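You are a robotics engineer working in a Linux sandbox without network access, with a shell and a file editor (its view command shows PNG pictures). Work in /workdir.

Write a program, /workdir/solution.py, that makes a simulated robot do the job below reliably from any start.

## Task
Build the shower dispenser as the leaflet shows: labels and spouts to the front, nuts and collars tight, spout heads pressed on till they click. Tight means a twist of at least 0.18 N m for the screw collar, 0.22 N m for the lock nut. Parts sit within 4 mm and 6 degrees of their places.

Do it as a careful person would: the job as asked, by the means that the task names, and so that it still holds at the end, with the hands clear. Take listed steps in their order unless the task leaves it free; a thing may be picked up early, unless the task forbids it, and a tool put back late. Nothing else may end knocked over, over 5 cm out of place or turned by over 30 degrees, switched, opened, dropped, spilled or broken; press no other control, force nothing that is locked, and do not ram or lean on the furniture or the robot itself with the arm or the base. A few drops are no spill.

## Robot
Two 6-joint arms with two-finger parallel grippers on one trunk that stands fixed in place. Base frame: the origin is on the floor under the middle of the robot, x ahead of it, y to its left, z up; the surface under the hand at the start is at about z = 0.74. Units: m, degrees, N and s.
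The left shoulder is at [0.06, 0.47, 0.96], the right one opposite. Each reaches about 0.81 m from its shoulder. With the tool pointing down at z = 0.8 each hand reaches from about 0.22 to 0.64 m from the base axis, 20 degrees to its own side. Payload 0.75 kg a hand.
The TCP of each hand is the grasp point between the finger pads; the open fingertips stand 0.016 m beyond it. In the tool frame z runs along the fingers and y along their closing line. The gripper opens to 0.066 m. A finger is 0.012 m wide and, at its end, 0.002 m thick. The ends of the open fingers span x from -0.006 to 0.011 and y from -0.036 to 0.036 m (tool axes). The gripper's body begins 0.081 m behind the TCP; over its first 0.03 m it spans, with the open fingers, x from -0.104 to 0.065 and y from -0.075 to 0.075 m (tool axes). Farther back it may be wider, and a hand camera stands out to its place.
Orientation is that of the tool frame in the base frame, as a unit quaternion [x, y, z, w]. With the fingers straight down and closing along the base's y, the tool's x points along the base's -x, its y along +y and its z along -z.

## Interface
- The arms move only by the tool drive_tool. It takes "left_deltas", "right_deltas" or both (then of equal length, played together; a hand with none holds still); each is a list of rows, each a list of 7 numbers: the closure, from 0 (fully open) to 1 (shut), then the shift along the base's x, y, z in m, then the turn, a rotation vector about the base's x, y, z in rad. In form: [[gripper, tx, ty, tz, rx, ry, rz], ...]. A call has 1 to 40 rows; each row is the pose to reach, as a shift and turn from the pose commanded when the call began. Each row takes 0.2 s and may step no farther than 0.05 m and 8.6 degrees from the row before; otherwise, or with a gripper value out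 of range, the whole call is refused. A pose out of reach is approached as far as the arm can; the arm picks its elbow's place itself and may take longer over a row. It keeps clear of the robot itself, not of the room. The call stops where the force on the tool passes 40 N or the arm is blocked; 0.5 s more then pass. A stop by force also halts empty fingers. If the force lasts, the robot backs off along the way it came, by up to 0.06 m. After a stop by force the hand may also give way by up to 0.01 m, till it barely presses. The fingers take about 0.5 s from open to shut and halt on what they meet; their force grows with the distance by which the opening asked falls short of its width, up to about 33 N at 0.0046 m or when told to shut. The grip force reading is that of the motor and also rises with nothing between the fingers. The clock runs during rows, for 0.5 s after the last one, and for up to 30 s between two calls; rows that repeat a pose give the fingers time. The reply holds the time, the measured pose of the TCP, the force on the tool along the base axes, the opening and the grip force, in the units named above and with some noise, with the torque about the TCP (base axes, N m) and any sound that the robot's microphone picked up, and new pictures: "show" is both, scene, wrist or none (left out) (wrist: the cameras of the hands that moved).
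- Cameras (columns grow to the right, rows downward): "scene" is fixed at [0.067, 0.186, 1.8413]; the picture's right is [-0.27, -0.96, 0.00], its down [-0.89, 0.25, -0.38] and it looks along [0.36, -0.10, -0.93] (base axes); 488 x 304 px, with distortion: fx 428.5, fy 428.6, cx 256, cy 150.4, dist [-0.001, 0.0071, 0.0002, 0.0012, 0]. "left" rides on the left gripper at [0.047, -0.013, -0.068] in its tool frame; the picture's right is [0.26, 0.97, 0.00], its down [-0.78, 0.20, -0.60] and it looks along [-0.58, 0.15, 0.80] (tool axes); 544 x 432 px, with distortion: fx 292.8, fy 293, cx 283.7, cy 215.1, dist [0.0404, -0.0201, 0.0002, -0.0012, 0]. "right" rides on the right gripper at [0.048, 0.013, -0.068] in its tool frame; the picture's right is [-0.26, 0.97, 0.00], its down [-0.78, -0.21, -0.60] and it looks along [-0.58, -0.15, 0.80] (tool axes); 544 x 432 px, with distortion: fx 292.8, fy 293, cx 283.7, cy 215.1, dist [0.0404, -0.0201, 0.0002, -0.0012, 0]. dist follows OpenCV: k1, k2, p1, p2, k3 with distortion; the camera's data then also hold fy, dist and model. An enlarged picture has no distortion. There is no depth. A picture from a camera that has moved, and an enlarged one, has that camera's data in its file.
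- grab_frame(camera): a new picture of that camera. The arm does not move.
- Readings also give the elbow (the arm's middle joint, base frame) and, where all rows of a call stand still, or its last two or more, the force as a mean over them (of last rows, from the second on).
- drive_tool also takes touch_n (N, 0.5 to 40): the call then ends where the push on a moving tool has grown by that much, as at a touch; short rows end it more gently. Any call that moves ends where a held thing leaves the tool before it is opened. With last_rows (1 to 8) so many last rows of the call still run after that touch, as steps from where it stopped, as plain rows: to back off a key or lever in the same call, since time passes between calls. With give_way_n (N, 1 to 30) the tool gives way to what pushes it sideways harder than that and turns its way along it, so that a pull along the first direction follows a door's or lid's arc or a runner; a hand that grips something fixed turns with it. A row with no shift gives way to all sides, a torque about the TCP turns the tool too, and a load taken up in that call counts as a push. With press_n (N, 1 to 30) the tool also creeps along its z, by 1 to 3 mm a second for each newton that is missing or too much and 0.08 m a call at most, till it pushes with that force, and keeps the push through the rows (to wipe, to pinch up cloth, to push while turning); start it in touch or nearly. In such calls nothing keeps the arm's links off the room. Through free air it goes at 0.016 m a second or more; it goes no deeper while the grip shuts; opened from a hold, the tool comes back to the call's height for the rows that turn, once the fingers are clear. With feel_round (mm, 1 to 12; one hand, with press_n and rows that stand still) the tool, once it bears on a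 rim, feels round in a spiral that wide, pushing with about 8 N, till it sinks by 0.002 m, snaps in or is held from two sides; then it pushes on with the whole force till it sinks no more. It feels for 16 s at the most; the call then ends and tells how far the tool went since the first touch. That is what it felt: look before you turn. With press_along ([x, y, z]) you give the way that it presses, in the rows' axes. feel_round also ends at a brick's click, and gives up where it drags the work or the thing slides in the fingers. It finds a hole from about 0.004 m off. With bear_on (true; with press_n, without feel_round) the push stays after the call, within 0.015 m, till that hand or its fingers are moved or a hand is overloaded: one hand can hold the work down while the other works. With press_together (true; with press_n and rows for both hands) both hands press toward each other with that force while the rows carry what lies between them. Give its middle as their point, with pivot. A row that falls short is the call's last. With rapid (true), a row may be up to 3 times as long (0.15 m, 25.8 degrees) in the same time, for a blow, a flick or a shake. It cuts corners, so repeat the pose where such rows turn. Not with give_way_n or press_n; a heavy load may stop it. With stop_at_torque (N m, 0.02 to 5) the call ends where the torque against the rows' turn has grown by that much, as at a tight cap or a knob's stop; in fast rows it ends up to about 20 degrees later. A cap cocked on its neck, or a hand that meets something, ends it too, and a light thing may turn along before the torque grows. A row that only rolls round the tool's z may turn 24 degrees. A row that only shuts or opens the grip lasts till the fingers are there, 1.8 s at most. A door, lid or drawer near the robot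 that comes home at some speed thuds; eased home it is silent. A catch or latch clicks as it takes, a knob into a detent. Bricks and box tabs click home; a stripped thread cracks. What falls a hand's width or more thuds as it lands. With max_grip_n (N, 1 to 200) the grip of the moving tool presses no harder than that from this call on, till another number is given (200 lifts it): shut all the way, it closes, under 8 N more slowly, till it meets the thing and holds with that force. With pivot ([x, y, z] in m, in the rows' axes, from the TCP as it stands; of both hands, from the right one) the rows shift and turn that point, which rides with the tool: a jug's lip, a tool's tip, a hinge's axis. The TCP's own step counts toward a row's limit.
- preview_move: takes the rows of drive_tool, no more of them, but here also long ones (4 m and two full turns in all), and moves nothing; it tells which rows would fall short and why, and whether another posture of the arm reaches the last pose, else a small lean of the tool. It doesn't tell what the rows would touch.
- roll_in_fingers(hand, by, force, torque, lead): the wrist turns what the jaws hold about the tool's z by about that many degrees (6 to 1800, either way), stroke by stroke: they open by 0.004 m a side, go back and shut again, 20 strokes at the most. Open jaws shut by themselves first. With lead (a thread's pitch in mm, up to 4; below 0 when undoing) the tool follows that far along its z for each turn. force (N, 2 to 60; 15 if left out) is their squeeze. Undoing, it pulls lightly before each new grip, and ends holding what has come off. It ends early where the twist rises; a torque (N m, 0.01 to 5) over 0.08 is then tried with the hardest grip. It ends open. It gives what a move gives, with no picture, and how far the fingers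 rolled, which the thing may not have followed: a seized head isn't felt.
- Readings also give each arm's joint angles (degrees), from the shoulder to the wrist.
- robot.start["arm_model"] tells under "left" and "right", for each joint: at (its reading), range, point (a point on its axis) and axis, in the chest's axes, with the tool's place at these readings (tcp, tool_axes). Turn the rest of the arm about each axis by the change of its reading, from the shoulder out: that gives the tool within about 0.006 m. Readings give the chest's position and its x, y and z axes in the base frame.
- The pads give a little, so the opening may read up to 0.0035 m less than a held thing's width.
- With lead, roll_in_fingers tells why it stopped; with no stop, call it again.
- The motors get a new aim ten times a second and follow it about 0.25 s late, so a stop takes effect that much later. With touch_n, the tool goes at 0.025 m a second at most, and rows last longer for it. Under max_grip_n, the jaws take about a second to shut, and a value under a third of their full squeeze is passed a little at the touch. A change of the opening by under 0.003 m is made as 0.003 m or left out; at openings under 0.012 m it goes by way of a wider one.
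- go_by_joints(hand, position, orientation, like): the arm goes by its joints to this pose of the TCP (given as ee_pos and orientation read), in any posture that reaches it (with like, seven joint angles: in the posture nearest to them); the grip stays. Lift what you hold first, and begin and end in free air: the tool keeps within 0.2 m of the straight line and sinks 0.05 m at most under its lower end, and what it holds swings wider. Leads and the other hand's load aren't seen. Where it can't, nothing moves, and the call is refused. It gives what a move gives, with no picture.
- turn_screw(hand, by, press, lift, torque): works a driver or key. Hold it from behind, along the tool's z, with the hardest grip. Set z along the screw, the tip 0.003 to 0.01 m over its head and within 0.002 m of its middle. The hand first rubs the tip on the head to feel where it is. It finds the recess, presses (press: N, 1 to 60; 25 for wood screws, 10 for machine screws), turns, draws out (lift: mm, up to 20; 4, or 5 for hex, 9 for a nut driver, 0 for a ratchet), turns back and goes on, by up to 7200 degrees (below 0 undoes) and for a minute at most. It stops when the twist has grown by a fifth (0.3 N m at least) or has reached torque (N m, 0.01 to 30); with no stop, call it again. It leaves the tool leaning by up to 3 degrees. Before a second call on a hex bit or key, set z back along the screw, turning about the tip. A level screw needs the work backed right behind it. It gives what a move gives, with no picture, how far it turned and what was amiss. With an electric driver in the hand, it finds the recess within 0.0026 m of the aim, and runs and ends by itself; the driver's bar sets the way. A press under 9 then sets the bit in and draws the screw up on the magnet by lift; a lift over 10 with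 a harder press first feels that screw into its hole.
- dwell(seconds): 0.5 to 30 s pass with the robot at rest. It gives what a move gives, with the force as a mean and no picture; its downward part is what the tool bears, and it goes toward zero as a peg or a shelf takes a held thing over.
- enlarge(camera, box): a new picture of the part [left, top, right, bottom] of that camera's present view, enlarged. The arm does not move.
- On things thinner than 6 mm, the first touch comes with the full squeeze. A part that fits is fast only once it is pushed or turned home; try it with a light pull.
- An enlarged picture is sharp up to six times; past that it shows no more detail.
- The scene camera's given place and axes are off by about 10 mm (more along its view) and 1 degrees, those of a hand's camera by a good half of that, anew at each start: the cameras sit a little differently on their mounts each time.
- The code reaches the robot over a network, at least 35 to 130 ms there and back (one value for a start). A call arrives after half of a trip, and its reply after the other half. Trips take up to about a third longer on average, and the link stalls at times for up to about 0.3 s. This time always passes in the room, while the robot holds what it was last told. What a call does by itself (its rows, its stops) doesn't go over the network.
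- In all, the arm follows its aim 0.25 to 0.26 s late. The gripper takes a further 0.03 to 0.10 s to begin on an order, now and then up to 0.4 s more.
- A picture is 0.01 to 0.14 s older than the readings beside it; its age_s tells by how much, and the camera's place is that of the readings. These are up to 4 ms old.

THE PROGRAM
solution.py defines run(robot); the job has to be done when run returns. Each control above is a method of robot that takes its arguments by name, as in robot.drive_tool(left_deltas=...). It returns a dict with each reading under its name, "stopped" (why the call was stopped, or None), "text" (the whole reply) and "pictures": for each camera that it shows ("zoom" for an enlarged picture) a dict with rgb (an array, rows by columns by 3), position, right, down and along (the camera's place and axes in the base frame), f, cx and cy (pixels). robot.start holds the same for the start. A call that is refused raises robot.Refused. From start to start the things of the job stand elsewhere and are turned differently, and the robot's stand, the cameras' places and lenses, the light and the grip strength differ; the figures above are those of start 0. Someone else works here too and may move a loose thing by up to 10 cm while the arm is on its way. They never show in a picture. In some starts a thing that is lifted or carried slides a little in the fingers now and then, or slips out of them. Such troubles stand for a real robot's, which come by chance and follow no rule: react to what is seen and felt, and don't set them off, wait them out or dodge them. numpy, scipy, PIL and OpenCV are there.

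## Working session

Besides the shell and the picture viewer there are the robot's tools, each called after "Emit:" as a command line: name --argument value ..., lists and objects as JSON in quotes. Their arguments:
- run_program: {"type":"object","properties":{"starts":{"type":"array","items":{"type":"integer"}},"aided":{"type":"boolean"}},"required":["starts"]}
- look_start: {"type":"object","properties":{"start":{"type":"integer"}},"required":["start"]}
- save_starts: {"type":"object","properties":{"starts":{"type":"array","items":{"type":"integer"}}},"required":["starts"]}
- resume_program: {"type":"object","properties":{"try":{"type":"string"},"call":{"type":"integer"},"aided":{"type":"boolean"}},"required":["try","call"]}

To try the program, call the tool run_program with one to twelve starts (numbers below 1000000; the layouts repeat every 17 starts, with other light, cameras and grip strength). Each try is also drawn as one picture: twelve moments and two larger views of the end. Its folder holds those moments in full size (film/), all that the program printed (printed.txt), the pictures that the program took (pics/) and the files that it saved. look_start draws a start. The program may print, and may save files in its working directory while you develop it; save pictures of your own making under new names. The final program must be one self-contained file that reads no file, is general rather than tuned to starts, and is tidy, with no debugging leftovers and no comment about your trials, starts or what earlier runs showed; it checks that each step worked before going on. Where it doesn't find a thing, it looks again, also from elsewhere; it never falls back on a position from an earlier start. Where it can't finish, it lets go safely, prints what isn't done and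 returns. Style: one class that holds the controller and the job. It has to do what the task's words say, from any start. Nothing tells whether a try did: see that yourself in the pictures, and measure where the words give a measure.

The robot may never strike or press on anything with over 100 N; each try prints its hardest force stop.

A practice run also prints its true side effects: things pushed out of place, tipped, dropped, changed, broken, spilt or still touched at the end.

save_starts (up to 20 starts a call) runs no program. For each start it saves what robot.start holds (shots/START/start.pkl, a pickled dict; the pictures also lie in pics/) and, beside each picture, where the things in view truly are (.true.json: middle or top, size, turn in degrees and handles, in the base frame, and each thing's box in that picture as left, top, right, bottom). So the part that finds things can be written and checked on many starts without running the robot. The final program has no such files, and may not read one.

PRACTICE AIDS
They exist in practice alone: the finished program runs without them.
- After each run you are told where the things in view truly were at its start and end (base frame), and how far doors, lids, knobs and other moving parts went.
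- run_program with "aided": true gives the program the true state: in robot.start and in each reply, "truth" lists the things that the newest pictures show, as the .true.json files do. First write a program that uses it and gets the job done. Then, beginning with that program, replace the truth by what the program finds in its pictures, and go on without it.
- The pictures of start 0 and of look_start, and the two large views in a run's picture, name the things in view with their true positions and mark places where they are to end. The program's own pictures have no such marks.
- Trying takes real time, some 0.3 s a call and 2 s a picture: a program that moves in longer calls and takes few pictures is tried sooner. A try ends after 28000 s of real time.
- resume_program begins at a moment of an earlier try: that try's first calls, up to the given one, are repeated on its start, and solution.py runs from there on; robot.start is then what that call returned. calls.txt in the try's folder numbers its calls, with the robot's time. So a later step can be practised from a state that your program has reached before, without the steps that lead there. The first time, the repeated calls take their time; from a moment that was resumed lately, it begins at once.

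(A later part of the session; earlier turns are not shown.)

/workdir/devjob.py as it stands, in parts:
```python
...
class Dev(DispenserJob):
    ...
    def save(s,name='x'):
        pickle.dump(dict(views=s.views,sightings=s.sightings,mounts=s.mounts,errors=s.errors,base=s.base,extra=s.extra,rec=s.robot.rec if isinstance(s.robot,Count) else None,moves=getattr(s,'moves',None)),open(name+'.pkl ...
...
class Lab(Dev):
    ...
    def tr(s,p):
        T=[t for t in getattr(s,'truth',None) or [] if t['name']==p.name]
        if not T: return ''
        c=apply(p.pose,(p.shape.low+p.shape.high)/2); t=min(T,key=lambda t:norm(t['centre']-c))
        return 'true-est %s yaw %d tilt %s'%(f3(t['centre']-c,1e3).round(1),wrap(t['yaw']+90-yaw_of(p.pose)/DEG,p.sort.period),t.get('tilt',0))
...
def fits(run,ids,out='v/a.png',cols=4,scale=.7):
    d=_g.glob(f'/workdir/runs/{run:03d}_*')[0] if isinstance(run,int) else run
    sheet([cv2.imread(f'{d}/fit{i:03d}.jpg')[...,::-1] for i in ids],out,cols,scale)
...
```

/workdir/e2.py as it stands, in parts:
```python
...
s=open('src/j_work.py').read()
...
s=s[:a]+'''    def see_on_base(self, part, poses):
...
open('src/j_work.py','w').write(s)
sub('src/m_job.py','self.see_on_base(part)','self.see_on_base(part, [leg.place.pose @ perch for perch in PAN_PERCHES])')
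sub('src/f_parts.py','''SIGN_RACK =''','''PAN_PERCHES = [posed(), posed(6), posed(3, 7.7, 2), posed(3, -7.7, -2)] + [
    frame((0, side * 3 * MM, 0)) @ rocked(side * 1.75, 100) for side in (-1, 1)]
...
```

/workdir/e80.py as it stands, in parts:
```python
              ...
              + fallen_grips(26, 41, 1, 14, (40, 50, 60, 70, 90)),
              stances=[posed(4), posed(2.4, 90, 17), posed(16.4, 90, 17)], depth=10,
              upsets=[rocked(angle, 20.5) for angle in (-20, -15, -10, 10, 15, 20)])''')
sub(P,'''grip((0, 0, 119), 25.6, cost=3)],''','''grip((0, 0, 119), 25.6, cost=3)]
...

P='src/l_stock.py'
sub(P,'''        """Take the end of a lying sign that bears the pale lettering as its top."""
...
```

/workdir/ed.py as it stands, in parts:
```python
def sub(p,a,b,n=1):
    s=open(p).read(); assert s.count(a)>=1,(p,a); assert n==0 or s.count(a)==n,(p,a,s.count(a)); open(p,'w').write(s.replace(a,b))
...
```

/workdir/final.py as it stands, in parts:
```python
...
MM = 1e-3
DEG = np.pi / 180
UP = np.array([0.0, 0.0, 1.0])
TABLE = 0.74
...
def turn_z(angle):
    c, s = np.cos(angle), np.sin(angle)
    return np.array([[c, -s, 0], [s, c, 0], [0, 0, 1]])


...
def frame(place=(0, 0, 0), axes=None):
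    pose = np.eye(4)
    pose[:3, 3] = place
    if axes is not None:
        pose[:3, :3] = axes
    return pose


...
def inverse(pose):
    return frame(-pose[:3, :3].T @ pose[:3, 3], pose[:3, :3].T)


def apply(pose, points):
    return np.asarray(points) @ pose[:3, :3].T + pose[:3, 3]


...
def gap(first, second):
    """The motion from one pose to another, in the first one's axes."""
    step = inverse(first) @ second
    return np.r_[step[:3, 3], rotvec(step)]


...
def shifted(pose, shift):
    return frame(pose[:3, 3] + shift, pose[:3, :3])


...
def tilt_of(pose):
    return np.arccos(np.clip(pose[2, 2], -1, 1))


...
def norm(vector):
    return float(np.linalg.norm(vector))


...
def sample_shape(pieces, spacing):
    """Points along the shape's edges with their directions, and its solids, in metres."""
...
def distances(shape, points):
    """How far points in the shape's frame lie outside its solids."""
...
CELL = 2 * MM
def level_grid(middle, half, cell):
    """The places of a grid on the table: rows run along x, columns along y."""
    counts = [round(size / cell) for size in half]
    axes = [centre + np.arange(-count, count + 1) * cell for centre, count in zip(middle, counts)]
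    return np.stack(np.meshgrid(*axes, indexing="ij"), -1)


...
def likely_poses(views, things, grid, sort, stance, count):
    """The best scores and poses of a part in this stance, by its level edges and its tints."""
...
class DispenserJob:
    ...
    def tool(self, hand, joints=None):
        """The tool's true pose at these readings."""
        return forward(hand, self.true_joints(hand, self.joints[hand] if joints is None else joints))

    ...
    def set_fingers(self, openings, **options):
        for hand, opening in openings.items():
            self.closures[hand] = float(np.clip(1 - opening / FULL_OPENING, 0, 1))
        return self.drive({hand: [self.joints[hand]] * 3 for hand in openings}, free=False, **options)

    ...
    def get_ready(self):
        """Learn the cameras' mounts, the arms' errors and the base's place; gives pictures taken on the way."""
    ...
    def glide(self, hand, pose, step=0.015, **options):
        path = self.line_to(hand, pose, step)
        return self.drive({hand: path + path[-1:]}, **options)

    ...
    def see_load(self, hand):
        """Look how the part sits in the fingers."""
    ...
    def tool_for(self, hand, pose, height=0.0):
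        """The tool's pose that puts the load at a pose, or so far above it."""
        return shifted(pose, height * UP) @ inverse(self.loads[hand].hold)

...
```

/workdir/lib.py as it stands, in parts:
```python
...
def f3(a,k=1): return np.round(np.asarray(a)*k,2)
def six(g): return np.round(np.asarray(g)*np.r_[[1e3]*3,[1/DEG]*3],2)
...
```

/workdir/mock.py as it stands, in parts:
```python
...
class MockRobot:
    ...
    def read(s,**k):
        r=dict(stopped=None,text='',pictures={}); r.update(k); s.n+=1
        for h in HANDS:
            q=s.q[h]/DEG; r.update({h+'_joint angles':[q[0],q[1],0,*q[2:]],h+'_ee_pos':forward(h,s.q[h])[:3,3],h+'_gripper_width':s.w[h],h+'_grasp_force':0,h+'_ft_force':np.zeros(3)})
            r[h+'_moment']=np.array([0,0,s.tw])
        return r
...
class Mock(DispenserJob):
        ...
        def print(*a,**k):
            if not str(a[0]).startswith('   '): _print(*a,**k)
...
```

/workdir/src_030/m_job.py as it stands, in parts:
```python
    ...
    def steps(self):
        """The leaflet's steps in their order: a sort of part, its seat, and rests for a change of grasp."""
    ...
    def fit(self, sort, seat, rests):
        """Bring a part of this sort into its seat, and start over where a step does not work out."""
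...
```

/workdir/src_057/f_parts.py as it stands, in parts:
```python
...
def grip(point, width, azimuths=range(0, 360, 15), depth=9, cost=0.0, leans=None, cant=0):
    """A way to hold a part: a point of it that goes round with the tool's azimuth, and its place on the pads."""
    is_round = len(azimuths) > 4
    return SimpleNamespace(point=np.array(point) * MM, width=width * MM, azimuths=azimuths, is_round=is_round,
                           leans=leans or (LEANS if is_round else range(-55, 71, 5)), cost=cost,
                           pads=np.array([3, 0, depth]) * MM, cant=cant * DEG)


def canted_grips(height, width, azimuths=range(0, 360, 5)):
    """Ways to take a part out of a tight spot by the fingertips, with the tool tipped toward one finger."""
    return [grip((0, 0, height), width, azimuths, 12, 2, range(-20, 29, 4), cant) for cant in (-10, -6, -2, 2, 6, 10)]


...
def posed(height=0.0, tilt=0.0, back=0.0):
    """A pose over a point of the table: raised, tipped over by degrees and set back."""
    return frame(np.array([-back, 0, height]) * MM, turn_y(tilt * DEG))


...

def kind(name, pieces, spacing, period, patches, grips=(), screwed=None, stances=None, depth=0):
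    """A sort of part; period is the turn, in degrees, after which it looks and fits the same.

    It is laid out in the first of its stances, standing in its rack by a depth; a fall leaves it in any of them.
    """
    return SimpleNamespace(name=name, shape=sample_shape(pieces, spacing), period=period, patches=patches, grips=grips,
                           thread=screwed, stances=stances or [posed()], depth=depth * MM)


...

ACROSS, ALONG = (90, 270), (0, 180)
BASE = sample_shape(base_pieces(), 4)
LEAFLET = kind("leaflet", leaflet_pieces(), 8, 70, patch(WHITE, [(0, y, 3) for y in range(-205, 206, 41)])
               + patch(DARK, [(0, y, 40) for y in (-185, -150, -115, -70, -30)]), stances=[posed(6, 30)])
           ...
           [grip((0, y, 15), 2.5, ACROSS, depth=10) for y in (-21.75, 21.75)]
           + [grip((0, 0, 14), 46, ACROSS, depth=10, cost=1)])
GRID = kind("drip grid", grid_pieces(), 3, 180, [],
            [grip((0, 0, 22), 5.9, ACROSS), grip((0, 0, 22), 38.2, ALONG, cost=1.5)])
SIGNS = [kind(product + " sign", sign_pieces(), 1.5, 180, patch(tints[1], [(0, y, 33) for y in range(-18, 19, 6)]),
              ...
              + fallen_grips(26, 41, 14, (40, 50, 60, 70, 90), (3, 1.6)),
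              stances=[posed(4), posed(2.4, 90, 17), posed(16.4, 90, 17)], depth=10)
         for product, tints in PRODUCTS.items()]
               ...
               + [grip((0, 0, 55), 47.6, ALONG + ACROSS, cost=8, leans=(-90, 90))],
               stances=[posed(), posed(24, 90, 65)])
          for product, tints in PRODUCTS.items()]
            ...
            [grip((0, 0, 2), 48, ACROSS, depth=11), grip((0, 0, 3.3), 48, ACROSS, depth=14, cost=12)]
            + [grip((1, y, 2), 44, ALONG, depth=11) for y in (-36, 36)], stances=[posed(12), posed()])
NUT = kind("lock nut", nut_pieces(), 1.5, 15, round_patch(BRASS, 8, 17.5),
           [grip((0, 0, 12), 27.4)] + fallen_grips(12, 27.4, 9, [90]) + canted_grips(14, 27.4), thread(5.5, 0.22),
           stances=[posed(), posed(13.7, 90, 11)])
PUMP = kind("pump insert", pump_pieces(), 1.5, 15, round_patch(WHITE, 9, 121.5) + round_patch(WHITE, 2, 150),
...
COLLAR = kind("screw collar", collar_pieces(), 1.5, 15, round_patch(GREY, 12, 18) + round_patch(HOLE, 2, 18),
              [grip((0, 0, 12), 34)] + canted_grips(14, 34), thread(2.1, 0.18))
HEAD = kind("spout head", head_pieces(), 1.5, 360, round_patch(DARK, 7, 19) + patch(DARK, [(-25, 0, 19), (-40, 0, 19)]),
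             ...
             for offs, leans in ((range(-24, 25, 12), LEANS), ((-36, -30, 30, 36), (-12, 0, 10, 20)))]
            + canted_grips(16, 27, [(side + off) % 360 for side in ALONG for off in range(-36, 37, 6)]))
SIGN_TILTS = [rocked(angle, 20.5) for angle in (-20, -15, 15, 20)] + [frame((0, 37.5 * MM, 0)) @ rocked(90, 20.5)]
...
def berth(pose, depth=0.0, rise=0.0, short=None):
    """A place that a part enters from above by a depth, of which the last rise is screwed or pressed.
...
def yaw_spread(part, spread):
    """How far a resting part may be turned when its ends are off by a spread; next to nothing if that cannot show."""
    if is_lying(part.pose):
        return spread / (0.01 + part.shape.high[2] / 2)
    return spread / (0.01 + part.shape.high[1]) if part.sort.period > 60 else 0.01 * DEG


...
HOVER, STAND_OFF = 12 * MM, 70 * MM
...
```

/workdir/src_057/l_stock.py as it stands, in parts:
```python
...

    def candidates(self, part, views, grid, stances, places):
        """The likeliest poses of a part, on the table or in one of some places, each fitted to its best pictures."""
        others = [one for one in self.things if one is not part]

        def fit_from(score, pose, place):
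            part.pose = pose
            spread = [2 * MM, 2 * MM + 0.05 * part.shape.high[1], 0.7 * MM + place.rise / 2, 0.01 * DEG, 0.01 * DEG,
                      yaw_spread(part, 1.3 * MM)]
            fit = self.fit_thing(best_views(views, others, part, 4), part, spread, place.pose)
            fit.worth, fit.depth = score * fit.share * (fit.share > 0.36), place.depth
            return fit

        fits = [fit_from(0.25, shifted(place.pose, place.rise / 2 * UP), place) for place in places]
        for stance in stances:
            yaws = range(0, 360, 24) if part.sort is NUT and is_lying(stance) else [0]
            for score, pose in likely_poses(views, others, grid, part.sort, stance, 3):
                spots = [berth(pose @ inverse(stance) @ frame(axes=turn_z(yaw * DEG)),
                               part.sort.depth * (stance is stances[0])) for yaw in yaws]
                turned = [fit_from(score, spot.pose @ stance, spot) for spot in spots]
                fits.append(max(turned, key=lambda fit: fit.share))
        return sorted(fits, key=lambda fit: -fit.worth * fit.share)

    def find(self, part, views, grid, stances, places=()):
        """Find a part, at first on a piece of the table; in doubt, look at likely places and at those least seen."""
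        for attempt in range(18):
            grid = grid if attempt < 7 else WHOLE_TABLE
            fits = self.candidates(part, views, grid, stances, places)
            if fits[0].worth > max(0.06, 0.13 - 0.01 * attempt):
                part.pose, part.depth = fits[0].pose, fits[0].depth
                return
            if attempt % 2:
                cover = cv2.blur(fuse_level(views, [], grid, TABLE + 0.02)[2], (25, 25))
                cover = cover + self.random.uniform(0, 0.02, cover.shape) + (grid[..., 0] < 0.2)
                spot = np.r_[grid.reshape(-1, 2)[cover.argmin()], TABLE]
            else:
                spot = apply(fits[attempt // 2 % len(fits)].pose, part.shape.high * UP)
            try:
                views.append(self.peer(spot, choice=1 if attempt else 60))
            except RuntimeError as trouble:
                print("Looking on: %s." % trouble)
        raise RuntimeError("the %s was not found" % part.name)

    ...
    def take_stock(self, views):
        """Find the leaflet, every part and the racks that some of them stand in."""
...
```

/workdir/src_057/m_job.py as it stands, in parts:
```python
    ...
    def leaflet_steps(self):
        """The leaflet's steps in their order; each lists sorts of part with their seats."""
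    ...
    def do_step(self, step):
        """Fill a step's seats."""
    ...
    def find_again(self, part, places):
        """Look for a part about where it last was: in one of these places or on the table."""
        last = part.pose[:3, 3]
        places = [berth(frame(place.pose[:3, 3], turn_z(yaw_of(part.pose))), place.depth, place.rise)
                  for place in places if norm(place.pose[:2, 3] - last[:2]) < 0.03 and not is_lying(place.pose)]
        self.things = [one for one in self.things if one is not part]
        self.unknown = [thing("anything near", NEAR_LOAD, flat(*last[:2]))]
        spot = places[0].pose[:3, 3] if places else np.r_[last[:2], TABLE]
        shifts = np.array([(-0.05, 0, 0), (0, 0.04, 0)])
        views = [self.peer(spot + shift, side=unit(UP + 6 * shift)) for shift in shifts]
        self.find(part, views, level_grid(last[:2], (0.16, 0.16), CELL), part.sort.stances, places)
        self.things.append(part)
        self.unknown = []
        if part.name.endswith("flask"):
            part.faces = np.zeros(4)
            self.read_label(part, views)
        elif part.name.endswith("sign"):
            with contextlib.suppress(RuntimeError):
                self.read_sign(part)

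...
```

```bash
cd /workdir && cat src/f_room.py; cat devjob.py; cat dev_solution.py; cat build.py; nproc
```

```text
# ---------------------------------------------------------------- keeping clear

def capsule(start, end, first, last=None):
    """Balls (x, y, z, radius), in metres, along a stretch given in millimetres."""
    start, end = np.r_[start, first], np.r_[end, first if last is None else last]
    balls, share = [], 0.0
    while share < 1:
        balls.append(start + share * (end - start))
        share += max(3, 1.1 * balls[-1][3]) / max(norm((end - start)[:3]), 1)
    return np.array(balls + [end]) * MM


FINGER_BALLS = np.r_[capsule((8.5, 1, 15), (18, 15, -42), 1, 13), capsule((0.5, 1, 15), (-17, 15, -48), 1, 13),
                     capsule((4.5, 1, 15), (0, 15, -45), 1, 13), capsule((-10, 17, -62), (10, 17, -62), 15)]
BODY_BALLS = np.r_[capsule((-10, -65, -83), (-10, 65, -83), 13), capsule((10, -65, -83), (10, 65, -83), 13),
                   capsule((-16, -72, -76), (16, -72, -76), 5), capsule((-16, 72, -76), (16, 72, -76), 5),
                   capsule((-14, 0, -108), (-52, 0, -122), 32, 19), capsule((-92, 0, -114), (-76, 0, -121), 32),
                   capsule((51, -12, -83), (51, 12, -83), 18), capsule((0, 0, -145), (0, 0, -200), 45)]


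def arm_balls(hand, joints, opening):
    """Balls that cover the fingers, the gripper and the forearm at these true joint angles."""
    elbow, wrist, tool, _ = chain(hand, joints)
    finger = FINGER_BALLS + (0, opening / 2, 0, 0)
    balls = np.r_[finger, finger * (1, -1, 1, 1), BODY_BALLS]
    balls[:, :3] = apply(tool, balls[:, :3])
    return np.r_[balls, np.c_[np.linspace(wrist, elbow, 8), np.full(8, 0.045)]]


def shape_balls(shape, pose):
    """Small balls over a part's outline."""
    return np.c_[apply(pose, shape.points), shape.radii][shape.radii >= 0][::2]


def distances(shape, points):
    """How far points in the shape's frame lie outside its solids."""
    boxes, rods, points = shape.boxes, shape.rods, points[:, None]
    beyond = np.maximum(boxes[:, 0] - points, points - boxes[:, 1])
    radial = np.linalg.norm(points[..., :2] - rods[:, :2], axis=-1) - rods[:, 2]
    axial = np.maximum(rods[:, 3] - points[..., 2], points[..., 2] - rods[:, 4])
    beyond = np.concatenate([beyond, np.stack([radial, axial, np.full_like(axial, -1)], -1)], 1)
    return (np.linalg.norm(np.maximum(beyond, 0), axis=-1) + np.minimum(beyond.max(-1), 0)).min(1)


def is_near(one, pose):
    """Whether a thing is near enough to a pose to be in the way of a hand there."""
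    return distances(one.shape, apply(inverse(one.pose), pose[None, :3, 3]))[0] < 0.33


def clearances(balls, things, enough=0.025):
    """The room between each ball and the nearest of the things, up to enough."""
    room = np.full(len(balls), enough)
    for one in things:
        local = (balls[:, :3] - one.pose[:3, 3]) @ one.pose[:3, :3]
        near = np.maximum(one.shape.low - local, local - one.shape.high).max(1) < balls[:, 3] + enough
        if near.any():
            room[near] = np.minimum(room[near], distances(one.shape, local[near]) - balls[near, 3])
    return room


def crowding(balls, things, overlap=0.0):
    """A cost that grows as the balls near the things; endless where they reach into them by more than an overlap."""
    room = clearances(balls, things, 0.012)
    if room.min() < -overlap:
        return np.inf
    return float(np.clip(balls[:, 3] / 0.02, 0.05, 1) @ (1 - room / 0.012) ** 2) + 2 * max(0.0, -room.min() / MM)


def strain(joints):
    """A cost that grows as the elbow or the wrist straightens and as joints near their limits."""
    if joints is None or joints[2] < 25 * DEG or joints[4] < 16 * DEG:
        return np.inf
    spare = np.minimum(joints - JOINT_LOW, JOINT_HIGH - joints).min() / DEG
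    shorts = ((50 - joints[2] / DEG) / 16, (35 - joints[4] / DEG) / 15, (18 - spare) / 12)
    return sum(max(0.0, short) ** 2 for short in shorts) if spare > 3 else np.inf
exec(open('/workdir/lib.py').read())
class Dev(DispenserJob):
    def __init__(s,robot):
        sys.stdout=open('log.txt','w',buffering=1); s.views=[]; s.t0=time.time(); s.tag=''; s.extra={}
        super().__init__(robot)
    def look(s,hand,box=None):
        v=super().look(hand); v.tag=s.tag; v.call=s.robot.n; v.meta={k:x for k,x in vars(v).items() if k not in('rgb','free','blurred','beside','wanted')}; s.views.append(v.meta); s.lastview=v
        return v
    def zoom_at(s,hand,P,k):
        p=dict(cx=283.7,cy=215.1,f=292.8); c=apply(inverse(s.tool(hand)@s.mount(hand)),P)
        u=p['cx']+p['f']*c[0]/c[2]; v=p['cy']+p['f']*c[1]/c[2]; w,h=544/k/2,432/k/2
        u=np.clip(u,w,544-w); v=np.clip(v,h,432-h); return s.look(hand,[u-w,v-h,u+w,v+h])
    def save(s,name='x'):
        pickle.dump(dict(views=s.views,sightings=s.sightings,mounts=s.mounts,errors=s.errors,base=s.base,extra=s.extra,rec=s.robot.rec if isinstance(s.robot,Count) else None,moves=getattr(s,'moves',None)),open(name+'.pkl','wb'))
def loadx(path):
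    D=pickle.load(open(_g.glob(path+'/x.pkl')[0],'rb')); D['views']=[unpack(d) for d in D['views']]; return D
def which(robot):
    p=robot.start['left_ee_pos']+robot.start['right_ee_pos'] if isinstance(robot.start['left_ee_pos'],list) else np.r_[robot.start['left_ee_pos'],robot.start['right_ee_pos']]
    P=[pickle.load(open(f'/workdir/shots/{s}/start.pkl','rb')) for s in range(17)]
    return int(np.argmin([norm(np.r_[q['left_ee_pos'],q['right_ee_pos']]-p) for q in P]))
CORN=np.array([(x,y,z) for x in (-.104,.07) for y in (-.075,.075) for z in (-.06,-.13)]+[(0,-.035,.016),(0,.035,.016)])
def offline(path):
    D=loadx(path); j=DispenserJob.__new__(DispenserJob); j.__dict__.update(D); j.drifts={h:np.zeros(6) for h in HANDS}; return j
SIGN,FLASK=SIGNS[0],FLASKS[0]
KIND={'flask':FLASK,'sign':SIGN,'pan':PAN,'grid':GRID,'yoke':YOKE,'nut':NUT,'insert':PUMP,'collar':COLLAR,'head':HEAD}
def furnish(j,s,extra=()):
    """dev: things from the truth"""
    j.things=j.things[:2]+[thing('base',BASE,j.base),thing('leaflet',LEAFLET,j.base@frame((.19,0,0),turn_y(20*DEG)))]
    for t in truth(s):
        k=KIND[t['name'].split()[-1]]; P=flat(*t['centre'][:2],(t['yaw']+90)*DEG,{SIGN.name:.744,PUMP.name:.748,YOKE.name:.752}.get(k.name,.74))
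        if k is HEAD: P=P@frame((.0165,0,0))
        p=thing(t['name'],k.shape,P,k); p.depth={SIGN.name:.01,PUMP.name:.119}.get(k.name,0.); j.things.append(p)
    for k,x,y,a in extra: j.things.append(thing(k.name,k.shape,flat(x,y,a*DEG),k))
    for k,S in ((SIGN,SIGN_RACK),(PUMP,PUMP_RACK),(YOKE,YOKE_RESTS)):
        Q=[p.pose for p in j.things if p.sort is k]; c=np.mean([q[:2,3] for q in Q],0); j.things.append(thing(k.name+' rack',S,flat(*c,yaw_of(Q[0]))))
def parts(j,k): return [p for p in j.things if p.sort is k]
def legstr(l): return f'{l.hand[0]} g{round(l.way.width*1e3)} lean{l.lean} az{l.azimuth}>{l.end_azimuth} c{l.cost:.1f}'
class Count:
    def __init__(s,r,n=0): s.r=r; s.n=n; s.rec=[(n,'start',{},{a:b for a,b in r.start.items() if a not in('pictures','arm_model')})]; s.start=r.start; s.Refused=r.Refused
    def __getattr__(s,k):
        f=getattr(s.r,k)
        def g(**kw):
            s.n+=1; r=f(**kw)
            s.rec.append((s.n,k,kw,{a:b for a,b in r.items() if a!='pictures'})); return r
        return g
def upgrade(s):
    for t in s.things:
        t.shape={'base':BASE,'table':TABLE_TOP,'platform':PLATFORM}.get(t.name,t.shape); t.clicked=getattr(t,'clicked',False); t.share=getattr(t,'share',1); t.failures=[f for f in getattr(t,'failures',[]) if len(f)==4]
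        if t.name=='platform': s.platform=t
class Lab(Dev):
    def __init__(s,robot,resume=None):
        if resume is None: super().__init__(Count(robot)); s.npic=0; return
        sys.stdout=open('log.txt','w',buffering=1); s.__dict__.update(pickle.load(open(resume,'rb'))); s.views=[]; s.t0=time.time(); s.robot=Count(robot,s.ncall)
        K={k.name:k for k in list(KIND.values())+SIGNS+FLASKS+[LEAFLET]}
        for t in s.things:
            if t.sort is not None: t.sort=K[t.sort.name]; t.shape=t.sort.shape
        upgrade(s)
    def mark(s,name):
        s.ncall=s.robot.n; d={k:v for k,v in s.__dict__.items() if k not in('robot','views','moves','lastview')}; d['reply']={k:v for k,v in s.reply.items() if k!='pictures'}
        pickle.dump(d,open(f'{name}_{s.ncall}.ck','wb')); print('== MARK',name,s.ncall,'real',round(time.time()-s.t0),'cpu',round(time.process_time()),'sim',round(s.reply['t']))
    quiet=False
    def candidates(s,*a):
        s.quiet=True; F=super().candidates(*a); s.quiet=False; P=F[0].pose
        print(' cand',a[0].name,[f'{f.worth:.2f}/{f.share:.2f}' for f in F],f3(P[:3,3],1e3),round(yaw_of(P)/DEG),round(tilt_of(P)/DEG)); return F
    def fit_thing(s,views,one,spread,about=None,guesses=60):
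        f=super().fit_thing(views,one,spread,about,guesses)
        if s.quiet: return f
        s.npic+=1; v=views[0]
        print(f'  fit#{s.npic} {one.name} rest share {f.share:.2f} n{f.count}',six(f.values),s.tr(SimpleNamespace(name=one.name,pose=f.pose,shape=one.shape,sort=one.sort)))
        s.lastview.meta.setdefault('fits',[]).append((s.npic,one.name,one.pose,f.pose,about,spread)); return f
    def approach(s,l):
        p=l.part; s.mark('c%02d'%s.ncarry); s.ncarry+=1
        print('CARRY',p.name,legstr(l),'span',l.span if p.sort.thread else '','to',f3(gap(s.base,l.place.pose)[:3],1e3)); s.place=l.place; return super().approach(l)
    def see_resting(s,v,p,*a,**k):
        s.quiet=True; P=p.pose
        try: super().see_resting(v,p,*a,**k)
        except RuntimeError: s.npic+=1; print(f'  fit#{s.npic} {p.name} rest FAILED',s.tr(p)); v.meta.setdefault('fits',[]).append((s.npic,p.name,P,P,P,a)); raise
        finally: s.quiet=False
        s.npic+=1; g=gap(frame(P[:3,3]),p.pose@frame(axes=P[:3,:3].T)); print(f'  fit#{s.npic} {p.name} rest share {p.share:.2f}',six(g),s.tr(p),'UPSET' if norm(g[3:])>9*DEG else ''); v.meta.setdefault('fits',[]).append((s.npic,p.name,P,p.pose,P,a))
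    def carry(s,l):
        p=l.part; super().carry(l); print(' RESULT',p.name,six(gap(l.place.pose,p.pose)),s.tr(p))
    ncarry=0
    def see_on_base(s,p,P):
        super().see_on_base(p,P); print(' ONBASE',six(gap(P[0],p.pose)),s.tr(p))
    def read_label(s,f,V):
        n=s.robot.n; r=super().read_label(f,V); print(' label',f.name,f3(f.faces),'calls',s.robot.n-n,'yaw',round(yaw_of(f.pose)/DEG)); return r
    def see_load(s,h):
        s.quiet=True; V=len(s.views); L=s.loads[h]; H=L.hold; super().see_load(h); s.quiet=False; v=s.lastview; s.npic+=1; p=L.part
        print(f'  fit#{s.npic} {p.name} held share {L.share:.2f}',six(gap(H@L.spot,L.hold@L.spot)),'tilt %.1f'%(tilt_of(p.pose)/DEG),s.tr(p)); v.meta.setdefault('fits',[]).append((s.npic,p.name,s.tool(h)@H,p.pose,s.tool(h)@H@L.spot,[0]*5+[L.way.is_round]))
    def lower(s,h,pose):
        r=super().lower(h,pose); s.ntap+=1; L=s.loads[h]; print(f'  TAP {s.ntap} stuck {r*1e3:.1f} at',six(gap(s.place.pose,L.part.pose))[[0,1,3,4,5]],s.tr(L.part)); return r
    def insert(s,*a):
        s.ntap=0; r=super().insert(*a); print(' INSERTED',s.loads[a[0]].part.name,'taps',s.ntap); return r
    def tr(s,p):
        T=[t for t in getattr(s,'truth',None) or [] if t['name']==p.name]
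        if not T: return ''
        c=apply(p.pose,(p.shape.low+p.shape.high)/2); t=min(T,key=lambda t:norm(t['centre']-c))
        return 'true-est %s yaw %d tilt %s'%(f3(t['centre']-c,1e3).round(1),wrap(t['yaw']+90-yaw_of(p.pose)/DEG,p.sort.period),t.get('tilt',0))
    def twist(s,h,pose,grasp,a,b,**o):
        r=super().twist(h,pose,grasp,a,b,**o)
        if s.closures[h]==1: print(f'   tw {a-r:.0f}/{a-b:.0f} M{s.torque(h):.2f} w{s.opening(h)*1e3:.1f} z{((s.tool(h)@inverse(grasp))[2,3]-pose[2,3])*1e3:.1f}','STOP' if s.reply['stopped'] else '')
        return r
    def go_on(s,last=99):
        K={k.name:k for k in list(KIND.values())+SIGNS+FLASKS+[LEAFLET]}
        s.steps=[[(K[k.name],seat) for k,seat in st] for st in s.steps]
        for st in s.steps[:last]:
            if not all(seat.filled for _,seat in st): s.do_step(st)
    def glide(s,hand,pose,step=.015,**o):
        r=super().glide(hand,pose,step,**o); L=s.loads[hand]; p=L.hold[:3,3] if L else np.array([.003,0,.009]); T=s.tool(hand)
        print(f'   {s.robot.n} glide{"" if o.get("free",True) else "*"} z{(apply(pose,p)[2]-TABLE)*1e3:.1f} miss',f3(apply(T,p)-apply(pose,p),1e3),'rot',f3(rotvec(T@inverse(pose))/DEG),'Fz %.1f'%r[hand+'_ft_force'][2],r['stopped'] or ''); return r
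    def drive(s,paths,free=True,lead=0.,**o):
        b={h:(s.joints[h].copy(),s.aims[h].copy(),s.aims_along(h,paths[h],lead)[-1]) for h in paths}; r=super().drive(paths,free,lead,**o)
        for h in paths: s.moves.append(dict(n=s.robot.n,hand=h,q0=b[h][0],aim0=b[h][1],aim=b[h][2],path=np.array(paths[h]),q=s.joints[h].copy(),after=s.aims[h].copy(),free=free,stopped=r['stopped'],F=r[h+'_ft_force'],M=r[h+'_moment'],load=s.loads[h] and s.loads[h].part.name))
        return r
    moves=[]
    def set_fingers(s,o,**k):
        r=super().set_fingers(o,**k); print('   fingers',{h:(round(w*1e3),r[h+'_gripper_width'],r[h+'_grasp_force']) for h,w in o.items()}); return r
    def note(s,r):
        if 'truth' in r: s.truth=r['truth']
        if r.get('heard'): print('   HEARD',r['heard'])
        if r.get('stopped') and 'torque' not in r['stopped']: print('   STOPPED',r['stopped'])
        return super().note(r)
    def relink(s):
        for L in s.loads.values():
            if L: assert any(L.part is t for t in s.things)
    def at(s,x,y,z,d): return berth(s.base@frame(np.array([x,y,z])*MM),d*MM)
    def do(s,p,goal,rests=None):
        for k in range(3):
            try:
                l=s.plan_leg(p,goal,rests); print(p.name,legstr(l)); print(' result',six(s.carry(p,l)))
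                if l.place is goal: break
            except RuntimeError as e:
                print(' SETBACK',e)
                for h in HANDS:
                    if s.loads[h]: s.let_go(h); k=9
                if k==9: break
        s.mark(p.name.replace(' ','_'))
def fits(run,ids,out='v/a.png',cols=4,scale=.7):
    d=_g.glob(f'/workdir/runs/{run:03d}_*')[0] if isinstance(run,int) else run
    sheet([cv2.imread(f'{d}/fit{i:03d}.jpg')[...,::-1] for i in ids],out,cols,scale)
def observe(j,h,P,want,d=.3,n=3000):
    """dev: put the idle camera at about this direction of view"""
    o=HANDS[1-HANDS.index(h)]; B=arm_balls(o,j.true_joints(o,j.joints[o]),.066); rng=np.random.default_rng(0); best=None
    for t in range(n):
        az=np.arctan2(want[1],want[0])+rng.normal()*.4
        M=j.viewpoint(h,P,tool_axes(az+rng.normal()*.3,rng.uniform(0,70)*DEG,az),d*rng.uniform(.9,1.3)); q=j.joints_for(h,M)
        if q is None or q[2]<30*DEG: continue
        c=norm(unit(P-(M@j.mount(h))[:3,3])-unit(np.array(want,float)))
        if best is not None and c>best[0] or j.room(h,q)<.02: continue
        A=arm_balls(h,j.true_joints(h,q),.066)
        if (np.linalg.norm(A[:,None,:3]-B[None,:,:3],axis=2)-A[:,None,3]-B[None,:,3]).min()>.07: best=(c,q)
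    j.travel(h,best[1])
def peek(j,h,P,k=6):
    v=j.zoom_at(h,P,k); j.npic+=1; cv2.imwrite(f'fit{j.npic:03d}.jpg',cv2.putText(gam(v.rgb)[::-1,::-1,::-1].copy(),f'{j.npic} c{j.robot.n}',(5,20),0,.6,(0,255,255),2)); print('  peek',j.npic)
def plot(series,out='v/a.png',W=1300,H=170):
    """series: list of (name, [arrays])"""
    ims=[]
    for name,ys in series:
        im=np.full((H,W,3),255,np.uint8); lo=min(np.min(y) for y in ys); hi=max(np.max(y) for y in ys)+1e-9
        st=10**np.floor(np.log10((hi-lo)/2)); st*=5 if (hi-lo)/st>12 else 2 if (hi-lo)/st>7 else 1
        Y=lambda v:H-8-(np.asarray(v)-lo)/(hi-lo)*(H-16)
        for g in np.arange(np.ceil(lo/st)*st,hi,st): cv2.line(im,(45,int(Y(g))),(W,int(Y(g))),(210,210,210)); cv2.putText(im,'%g'%round(g,4),(0,int(Y(g))+4),0,.4,(0,0,0))
        for y,c in zip(ys,((255,0,0),(0,0,255),(0,150,0),(0,150,200))):
            P=np.c_[50+np.arange(len(y))*(W-60)/max(1,len(y)-1),Y(y)].astype(np.int32); cv2.polylines(im,[P],False,c,1,cv2.LINE_AA)
            for q in P: cv2.circle(im,tuple(q),2,c,-1)
        cv2.putText(im,name,(W-200,14),0,.5,(0,0,0)); ims.append(im)
    cv2.imwrite(out,np.vstack(ims))
def scatter(panels,out='v/a.png',W=440,H=330,cols=3):
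    ims=[]
    for name,sets in panels:
        im=np.full((H,W,3),255,np.uint8); A=np.concatenate([np.c_[x,y] for x,y in sets if len(x)]); lo=np.percentile(A,.3,0); hi=np.percentile(A,99.7,0)+1e-9
        P=lambda x,y:(int(40+(x-lo[0])/(hi[0]-lo[0])*(W-50)),int(H-20-(y-lo[1])/(hi[1]-lo[1])*(H-30)))
        for a in (0,1):
            st=10**np.floor(np.log10((hi[a]-lo[a])/2)); st*=5 if (hi[a]-lo[a])/st>14 else 2 if (hi[a]-lo[a])/st>7 else 1
            for g in np.arange(np.ceil(lo[a]/st)*st,hi[a],st):
                p,q=(P(g,lo[1]),P(g,hi[1])) if a==0 else (P(lo[0],g),P(hi[0],g)); cv2.line(im,p,q,(220,220,220)); cv2.putText(im,'%g'%round(g,4),(p[0]-8,H-5) if a==0 else (0,p[1]+4),0,.38,(0,0,0))
        for (x,y),c in zip(sets,((255,0,0),(0,0,255),(0,150,0),(0,150,200),(200,0,200),(0,0,0))):
            for u,v in zip(x,y): cv2.circle(im,P(u,v),1,c,-1)
        cv2.putText(im,name,(50,14),0,.5,(0,0,0)); ims.append(im)
    while len(ims)%cols: ims.append(ims[0]*0)
    cv2.imwrite(out,np.vstack([np.hstack(ims[i:i+cols]) for i in range(0,len(ims),cols)]))
class Dropper(Lab):
    """dev: lets each part fall once at the start of its way"""
    kinds=('sign','flask','nut','collar','head','yoke','grid','pan'); armed=False; chance=.3
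    def pick(s,leg):
        super().pick(leg); p=leg.part; s.armed=p.name.split()[-1] in s.kinds and not getattr(p,'dropped',False) and np.random.default_rng().random()<s.chance; p.dropped=True
    def travel(s,hand,goal):
        if not (s.armed and s.loads[hand]): return super().travel(hand,goal)
        s.armed=False; L=s.loads[hand]; q=s.joints_for(hand,goal); path=None if q is None else s.route(hand,s.joints[hand],q)
        if path is None: return super().travel(hand,goal)
        k=int(s.random.integers(1,3)); f=s.robot.drive_tool; z0=L.part.pose[2,3]
        def g(**kw):
            for r in kw[hand+'_deltas'][k:]: r[0]=max(0,1-(L.way.width+.008)/.066)
            return f(**kw)
        s.robot.drive_tool=g
        try: s.drive({hand:path[:4]})
        finally: del s.robot.drive_tool
        s.set_fingers({hand:0}); print('DROPPED',L.part.name,'row',k); raise RuntimeError('dropped')
    def find_again(s,p,places):
        try: super().find_again(p,places); print('FOUND',p.name,f3(p.pose[:3,3],1e3),'tilt',round(tilt_of(p.pose)/DEG),s.tr(p))
        except RuntimeError as e:
            print('LOST',p.name,[(t['centre'],t.get('tilt',0)) for t in s.truth if t['name']==p.name]); s.unknown=[]; raise
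    def do_step(s,step):
        while not all(seat.filled for _,seat in step):
            try: super().do_step(step)
            except RuntimeError as e:
                sort,seat=next(x for x in step if not x[1].filled); seat.filled=True; print('SKIPPED',sort.name,e)
                if 'flask' in sort.name or 'yoke' in sort.name: raise
exec(open('/workdir/devjob.py').read())
import traceback
def run(robot):
    j=Lab(robot)
    try: j.build(); j.clear_hands(); print('DONE',j.robot.n,round(time.time()-j.t0))
    except Exception: print(traceback.format_exc())
    finally: j.save()
import glob
src="\n\n".join(open(f).read() for f in sorted(glob.glob("/workdir/src/*.py")))
import re
src=re.sub(r'\n\n\n+(    # -----)',r'\n\n\1',src)
open('/workdir/final.py','w').write(src)
2
```

```bash
cd /workdir && python - <<'E'
from ed import *
p='src/f_parts.py'
sub(p,'''def kind(name, pieces, spacing, period, patches, grips=(), screwed=None, stances=None, depth=0):
    """A sort of part; period is the turn, in degrees, after which it looks and fits the same.

    It is laid out in the first of its stances, standing in its rack by a depth; a fall leaves it in any of them.
    """
    return SimpleNamespace(name=name, shape=sample_shape(pieces, spacing), period=period, patches=patches, grips=grips,
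                           thread=screwed, stances=stances or [posed()], depth=depth * MM)''',
'''def kind(name, pieces, spacing, period, patches, grips=(), screwed=None, stances=None, depth=0, perches=()):
    """A sort of part; period is the turn, in degrees, after which it looks and fits the same.

    It is laid out in the first of its stances, standing in its rack by a depth. A fall leaves it in any of them, or
    on top of the dispenser in about one of its perches.
    """
    return SimpleNamespace(name=name, shape=sample_shape(pieces, spacing), period=period, patches=patches, grips=grips,
                           thread=screwed, stances=stances or [posed()], depth=depth * MM, perches=perches)''')
sub(p,'''           + [grip((0, 0, 14), 46, ACROSS, depth=10, cost=1)])''','''           + [grip((0, 0, 14), 46, ACROSS, depth=10, cost=1)], perches=[posed(12), posed(9, 8), posed(9, -8)])''')
sub(p,'''            [grip((0, 0, 22), 5.9, ACROSS), grip((0, 0, 22), 38.2, ALONG, cost=1.5)])''','''            [grip((0, 0, 22), 5.9, ACROSS), grip((0, 0, 22), 38.2, ALONG, cost=1.5)],
            perches=[posed(24), posed(17), posed(17, 22), posed(17, -22)])''')
sub(p,'''posed(16.4, 90, 17)], depth=10)''','''posed(16.4, 90, 17)], depth=10,
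              perches=[posed(24.5, 90, 17), posed(38.4, 90, 17)])''')
sub(p,'''               stances=[posed(), posed(24, 90, 65)])''','''               stances=[posed(), posed(24, 90, 65)], perches=[posed(36), posed(31, 12), posed(31, -12)])''')
sub(p,'''for y in (-36, 36)], stances=[posed(12), posed()])''','''for y in (-36, 36)], stances=[posed(12), posed()],
            perches=[posed(137), posed(131), posed(125)])''')
sub(p,'''           stances=[posed(), posed(13.7, 90, 11)])''','''           stances=[posed(), posed(13.7, 90, 11)], perches=SMALL_PERCHES)''')
sub(p,'''canted_grips(14, 34), thread(2.1, 0.18))''','''canted_grips(14, 34), thread(2.1, 0.18), perches=SMALL_PERCHES)''')
sub(p,'''for off in range(-36, 37, 6)]))''','''for off in range(-36, 37, 6)]),
            perches=SMALL_PERCHES)''')
sub(p,'''ACROSS, ALONG = (90, 270), (0, 180)
''','''ACROSS, ALONG = (90, 270), (0, 180)
SMALL_PERCHES = [posed(6), posed(21), posed(116.3)]
''')
p='src/l_stock.py'
sub(p,'''    def candidates(self, part, views, grid, stances, places):
        """The likeliest poses of a part, on the table or in one of some places, each fitted to its best pictures."""
        others = [one for one in self.things if one is not part]

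        def fit_from(score, pose, place):
            part.pose = pose
            spread = [2 * MM, 2 * MM + 0.05 * part.shape.high[1], 0.7 * MM + place.rise / 2, 0.01 * DEG, 0.01 * DEG,
                      yaw_spread(part, 1.3 * MM)]''','''    def candidates(self, part, views, grid, stances, places, perches):
        """The likeliest poses of a part, on the table, in a place or on a perch, each fitted to its best pictures."""
        others = [one for one in self.things if one is not part]

        def fit_from(score, pose, place, tilts=(0.01 * DEG, 0.01 * DEG)):
            part.pose = pose
            spread = [2 * MM, 2 * MM + 0.05 * part.shape.high[1], 0.7 * MM + place.rise / 2, *tilts,
                      yaw_spread(part, 1.3 * MM)]''')
sub(p,'''                fits.append(max(turned, key=lambda fit: fit.share))
''','''                fits.append(max(turned, key=lambda fit: fit.share))
        for perch in perches:
            over_base = level_grid(apply(self.base, np.array([-0.04, 0, 0]))[:2], (0.1, 0.17), CELL)
            for score, pose in likely_poses(views, others, over_base, part.sort, perch, 2):
                place = berth(frame(pose[:3, 3], (pose @ inverse(perch))[:3, :3]), HOVER, 3 * MM)
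                fits.append(fit_from(score, pose, place, 2 * MM / (0.01 + part.shape.high[1::-1])))
''')
sub(p,'''    def find(self, part, views, grid, stances, places=()):''','''    def find(self, part, views, grid, stances, places=(), perches=()):''')
sub(p,'''grid, stances, places)
            if fits''','''grid, stances, places, perches if attempt else ())
            if fits''')
p='src/m_job.py'
sub(p,'''in one of these places or on the table."""
        last''','''in one of these places, on the table or on the dispenser."""
        last''')
sub(p,'''        self.find(part, views, level_grid(last[:2], (0.16, 0.16), CELL), part.sort.stances, places)''',
'''        over_base = distances(BASE, apply(inverse(self.base), np.array([[*last[:2], TABLE]])))[0] < 0.02
        self.find(part, views, level_grid(last[:2], (0.16, 0.16), CELL), part.sort.stances, places,
                  part.sort.perches if over_base else ())''')
E
python build.py; awk 'length>120' final.py; cat lib.py | head -30; cat ov.sh
cat > solution.py <<'E'
exec(open('/workdir/devjob.py').read())
import traceback
class T(Lab):
    kinds=('pan','grid'); steps_to=2
    def insert(s,hand,pose,depth,short,*a):
        L=s.loads[hand]; p=L.part; n=getattr(p,'drops',0)
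        if p.name.split()[-1] in s.kinds and n<2 and not a and norm((pose-s.base)[:2,3])<.15 and depth:
            p.drops=n+1; r=np.random.default_rng(); s.see_load(hand)
            off=np.array([r.normal()*8,r.normal()*5,0])*MM; yaw=r.normal()*3*DEG
            s.glide(hand,s.tool_for(hand,pose@frame(off,turn_z(yaw)),depth+6*MM),6*MM)
            s.set_fingers({hand:min(.066,L.way.width+.012)}); s.glide(hand,shifted(s.tool(hand),.012*UP)); s.loads[hand]=None
            p.pose=shifted(pose,depth*UP); print('DROPPED',p.name,f3(off,1e3),round(yaw/DEG,1)); raise RuntimeError('dropped')
        return super().insert(hand,pose,depth,short,*a)
    def find_again(s,p,places):
        try: super().find_again(p,places); print('FOUND',p.name,six(gap(places[-1].pose,p.pose)),'tilt',round(tilt_of(p.pose)/DEG),'depth',p.depth,s.tr(p))
        except RuntimeError as e:
            print('LOST',p.name,[(t['centre'],t['yaw'],t.get('tilt',0)) for t in s.truth if t['name']==p.name]); s.unknown=[]; raise
def run(robot):
    j=T(robot)
    try:
        j.take_stock(j.get_ready()); j.steps=j.leaflet_steps()
        for st in j.steps[:2]: j.do_step(st); print('STEPDONE')
    except Exception: print(traceback.format_exc())
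    finally: j.save()
E
```

```text
import glob as _g,pickle,json,os,sys,time
_src="\n\n".join(open(_f).read() for _f in sorted(_g.glob("/workdir/src/*.py"))); import linecache as _lc; _lc.cache["SRC"]=(len(_src),None,_src.splitlines(True),"SRC"); exec(compile(_src,"SRC","exec"))
sys.path.insert(0,'/workdir')
from scipy.optimize import least_squares
from ld import gam,sheet
np.set_printoptions(linewidth=200,suppress=True)
def draw(v,pts,scale=1.5,g=0.6,col=(255,0,0),im=None):
    if im is None: im=cv2.resize(gam(v.rgb,g),None,fx=scale,fy=scale,interpolation=cv2.INTER_CUBIC)
    for u in pts:
        if abs(u).max()<5000: cv2.circle(im,tuple(np.round(((u+.5)*scale-.5)*16).astype(int)),14,col,-1,cv2.LINE_AA,4)
    return im
def truth(s):
    T={}
    for f in _g.glob(f'/workdir/shots/{s%17}/pics/*.true.json'):
        for t in json.load(open(f))['things']: T[(t['name'],tuple(t['centre']))]=t
    return list(T.values())
def pack(v):
    d=dict(vars(v)); d['rgb']=cv2.imencode('.png',v.rgb)[1]; d['blurred']={}; d['free']=None; return d
def unpack(d):
    v=SimpleNamespace(**d); v.rgb=cv2.imdecode(d['rgb'],1); v.free=np.ones(v.rgb.shape[:2],np.uint8); v.blurred={}; v.beside={}; v.wanted=None; return v
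def f3(a,k=1): return np.round(np.asarray(a)*k,2)
def six(g): return np.round(np.asarray(g)*np.r_[[1e3]*3,[1/DEG]*3],2)
def freefit(views,build,place,G,gsig,n_pose,psig,iters=6,reach0=6,groups=None,spacing=4,ps=None,wid0=2.5,others=None):
    """joint fit of named geometry G (build(ns)->pieces) and per-group pose values; place(v,p)->model in camera"""
    global steps_along
    keep_steps=steps_along
    steps_along=lambda l,sp:(np.arange(max(2,round(round(l+.137,-1)/sp)))+.5)/max(2,round(round(l+.137,-1)/sp))
    groups=groups or list(range(len(views))); ng=max(groups)+1
    g0=np.array(list(G.values()),float); g=g0.copy(); ps=np.zeros((ng,n_pose)) if ps is None else ps.copy(); k=len(g)
    gs=np.array([gsig.get(n,gsig['*']) for n in G]); mk=lambda g:sample_shape(build(SimpleNamespace(**dict(zip(G,g)))),spacing)
#!/bin/bash
for d in runs/$1_*; do echo "== $d"; grep -E "Starting over|STOPPED|Error|Looking|thud|DONE|crack|pop|taps ([5-9]|[1-9][0-9])" $d/log.txt | sed -e 's/  */ /g' | cut -c1-130 | uniq -c | sed -e 's/^ *1 //' | head -${2:-14}; done
```

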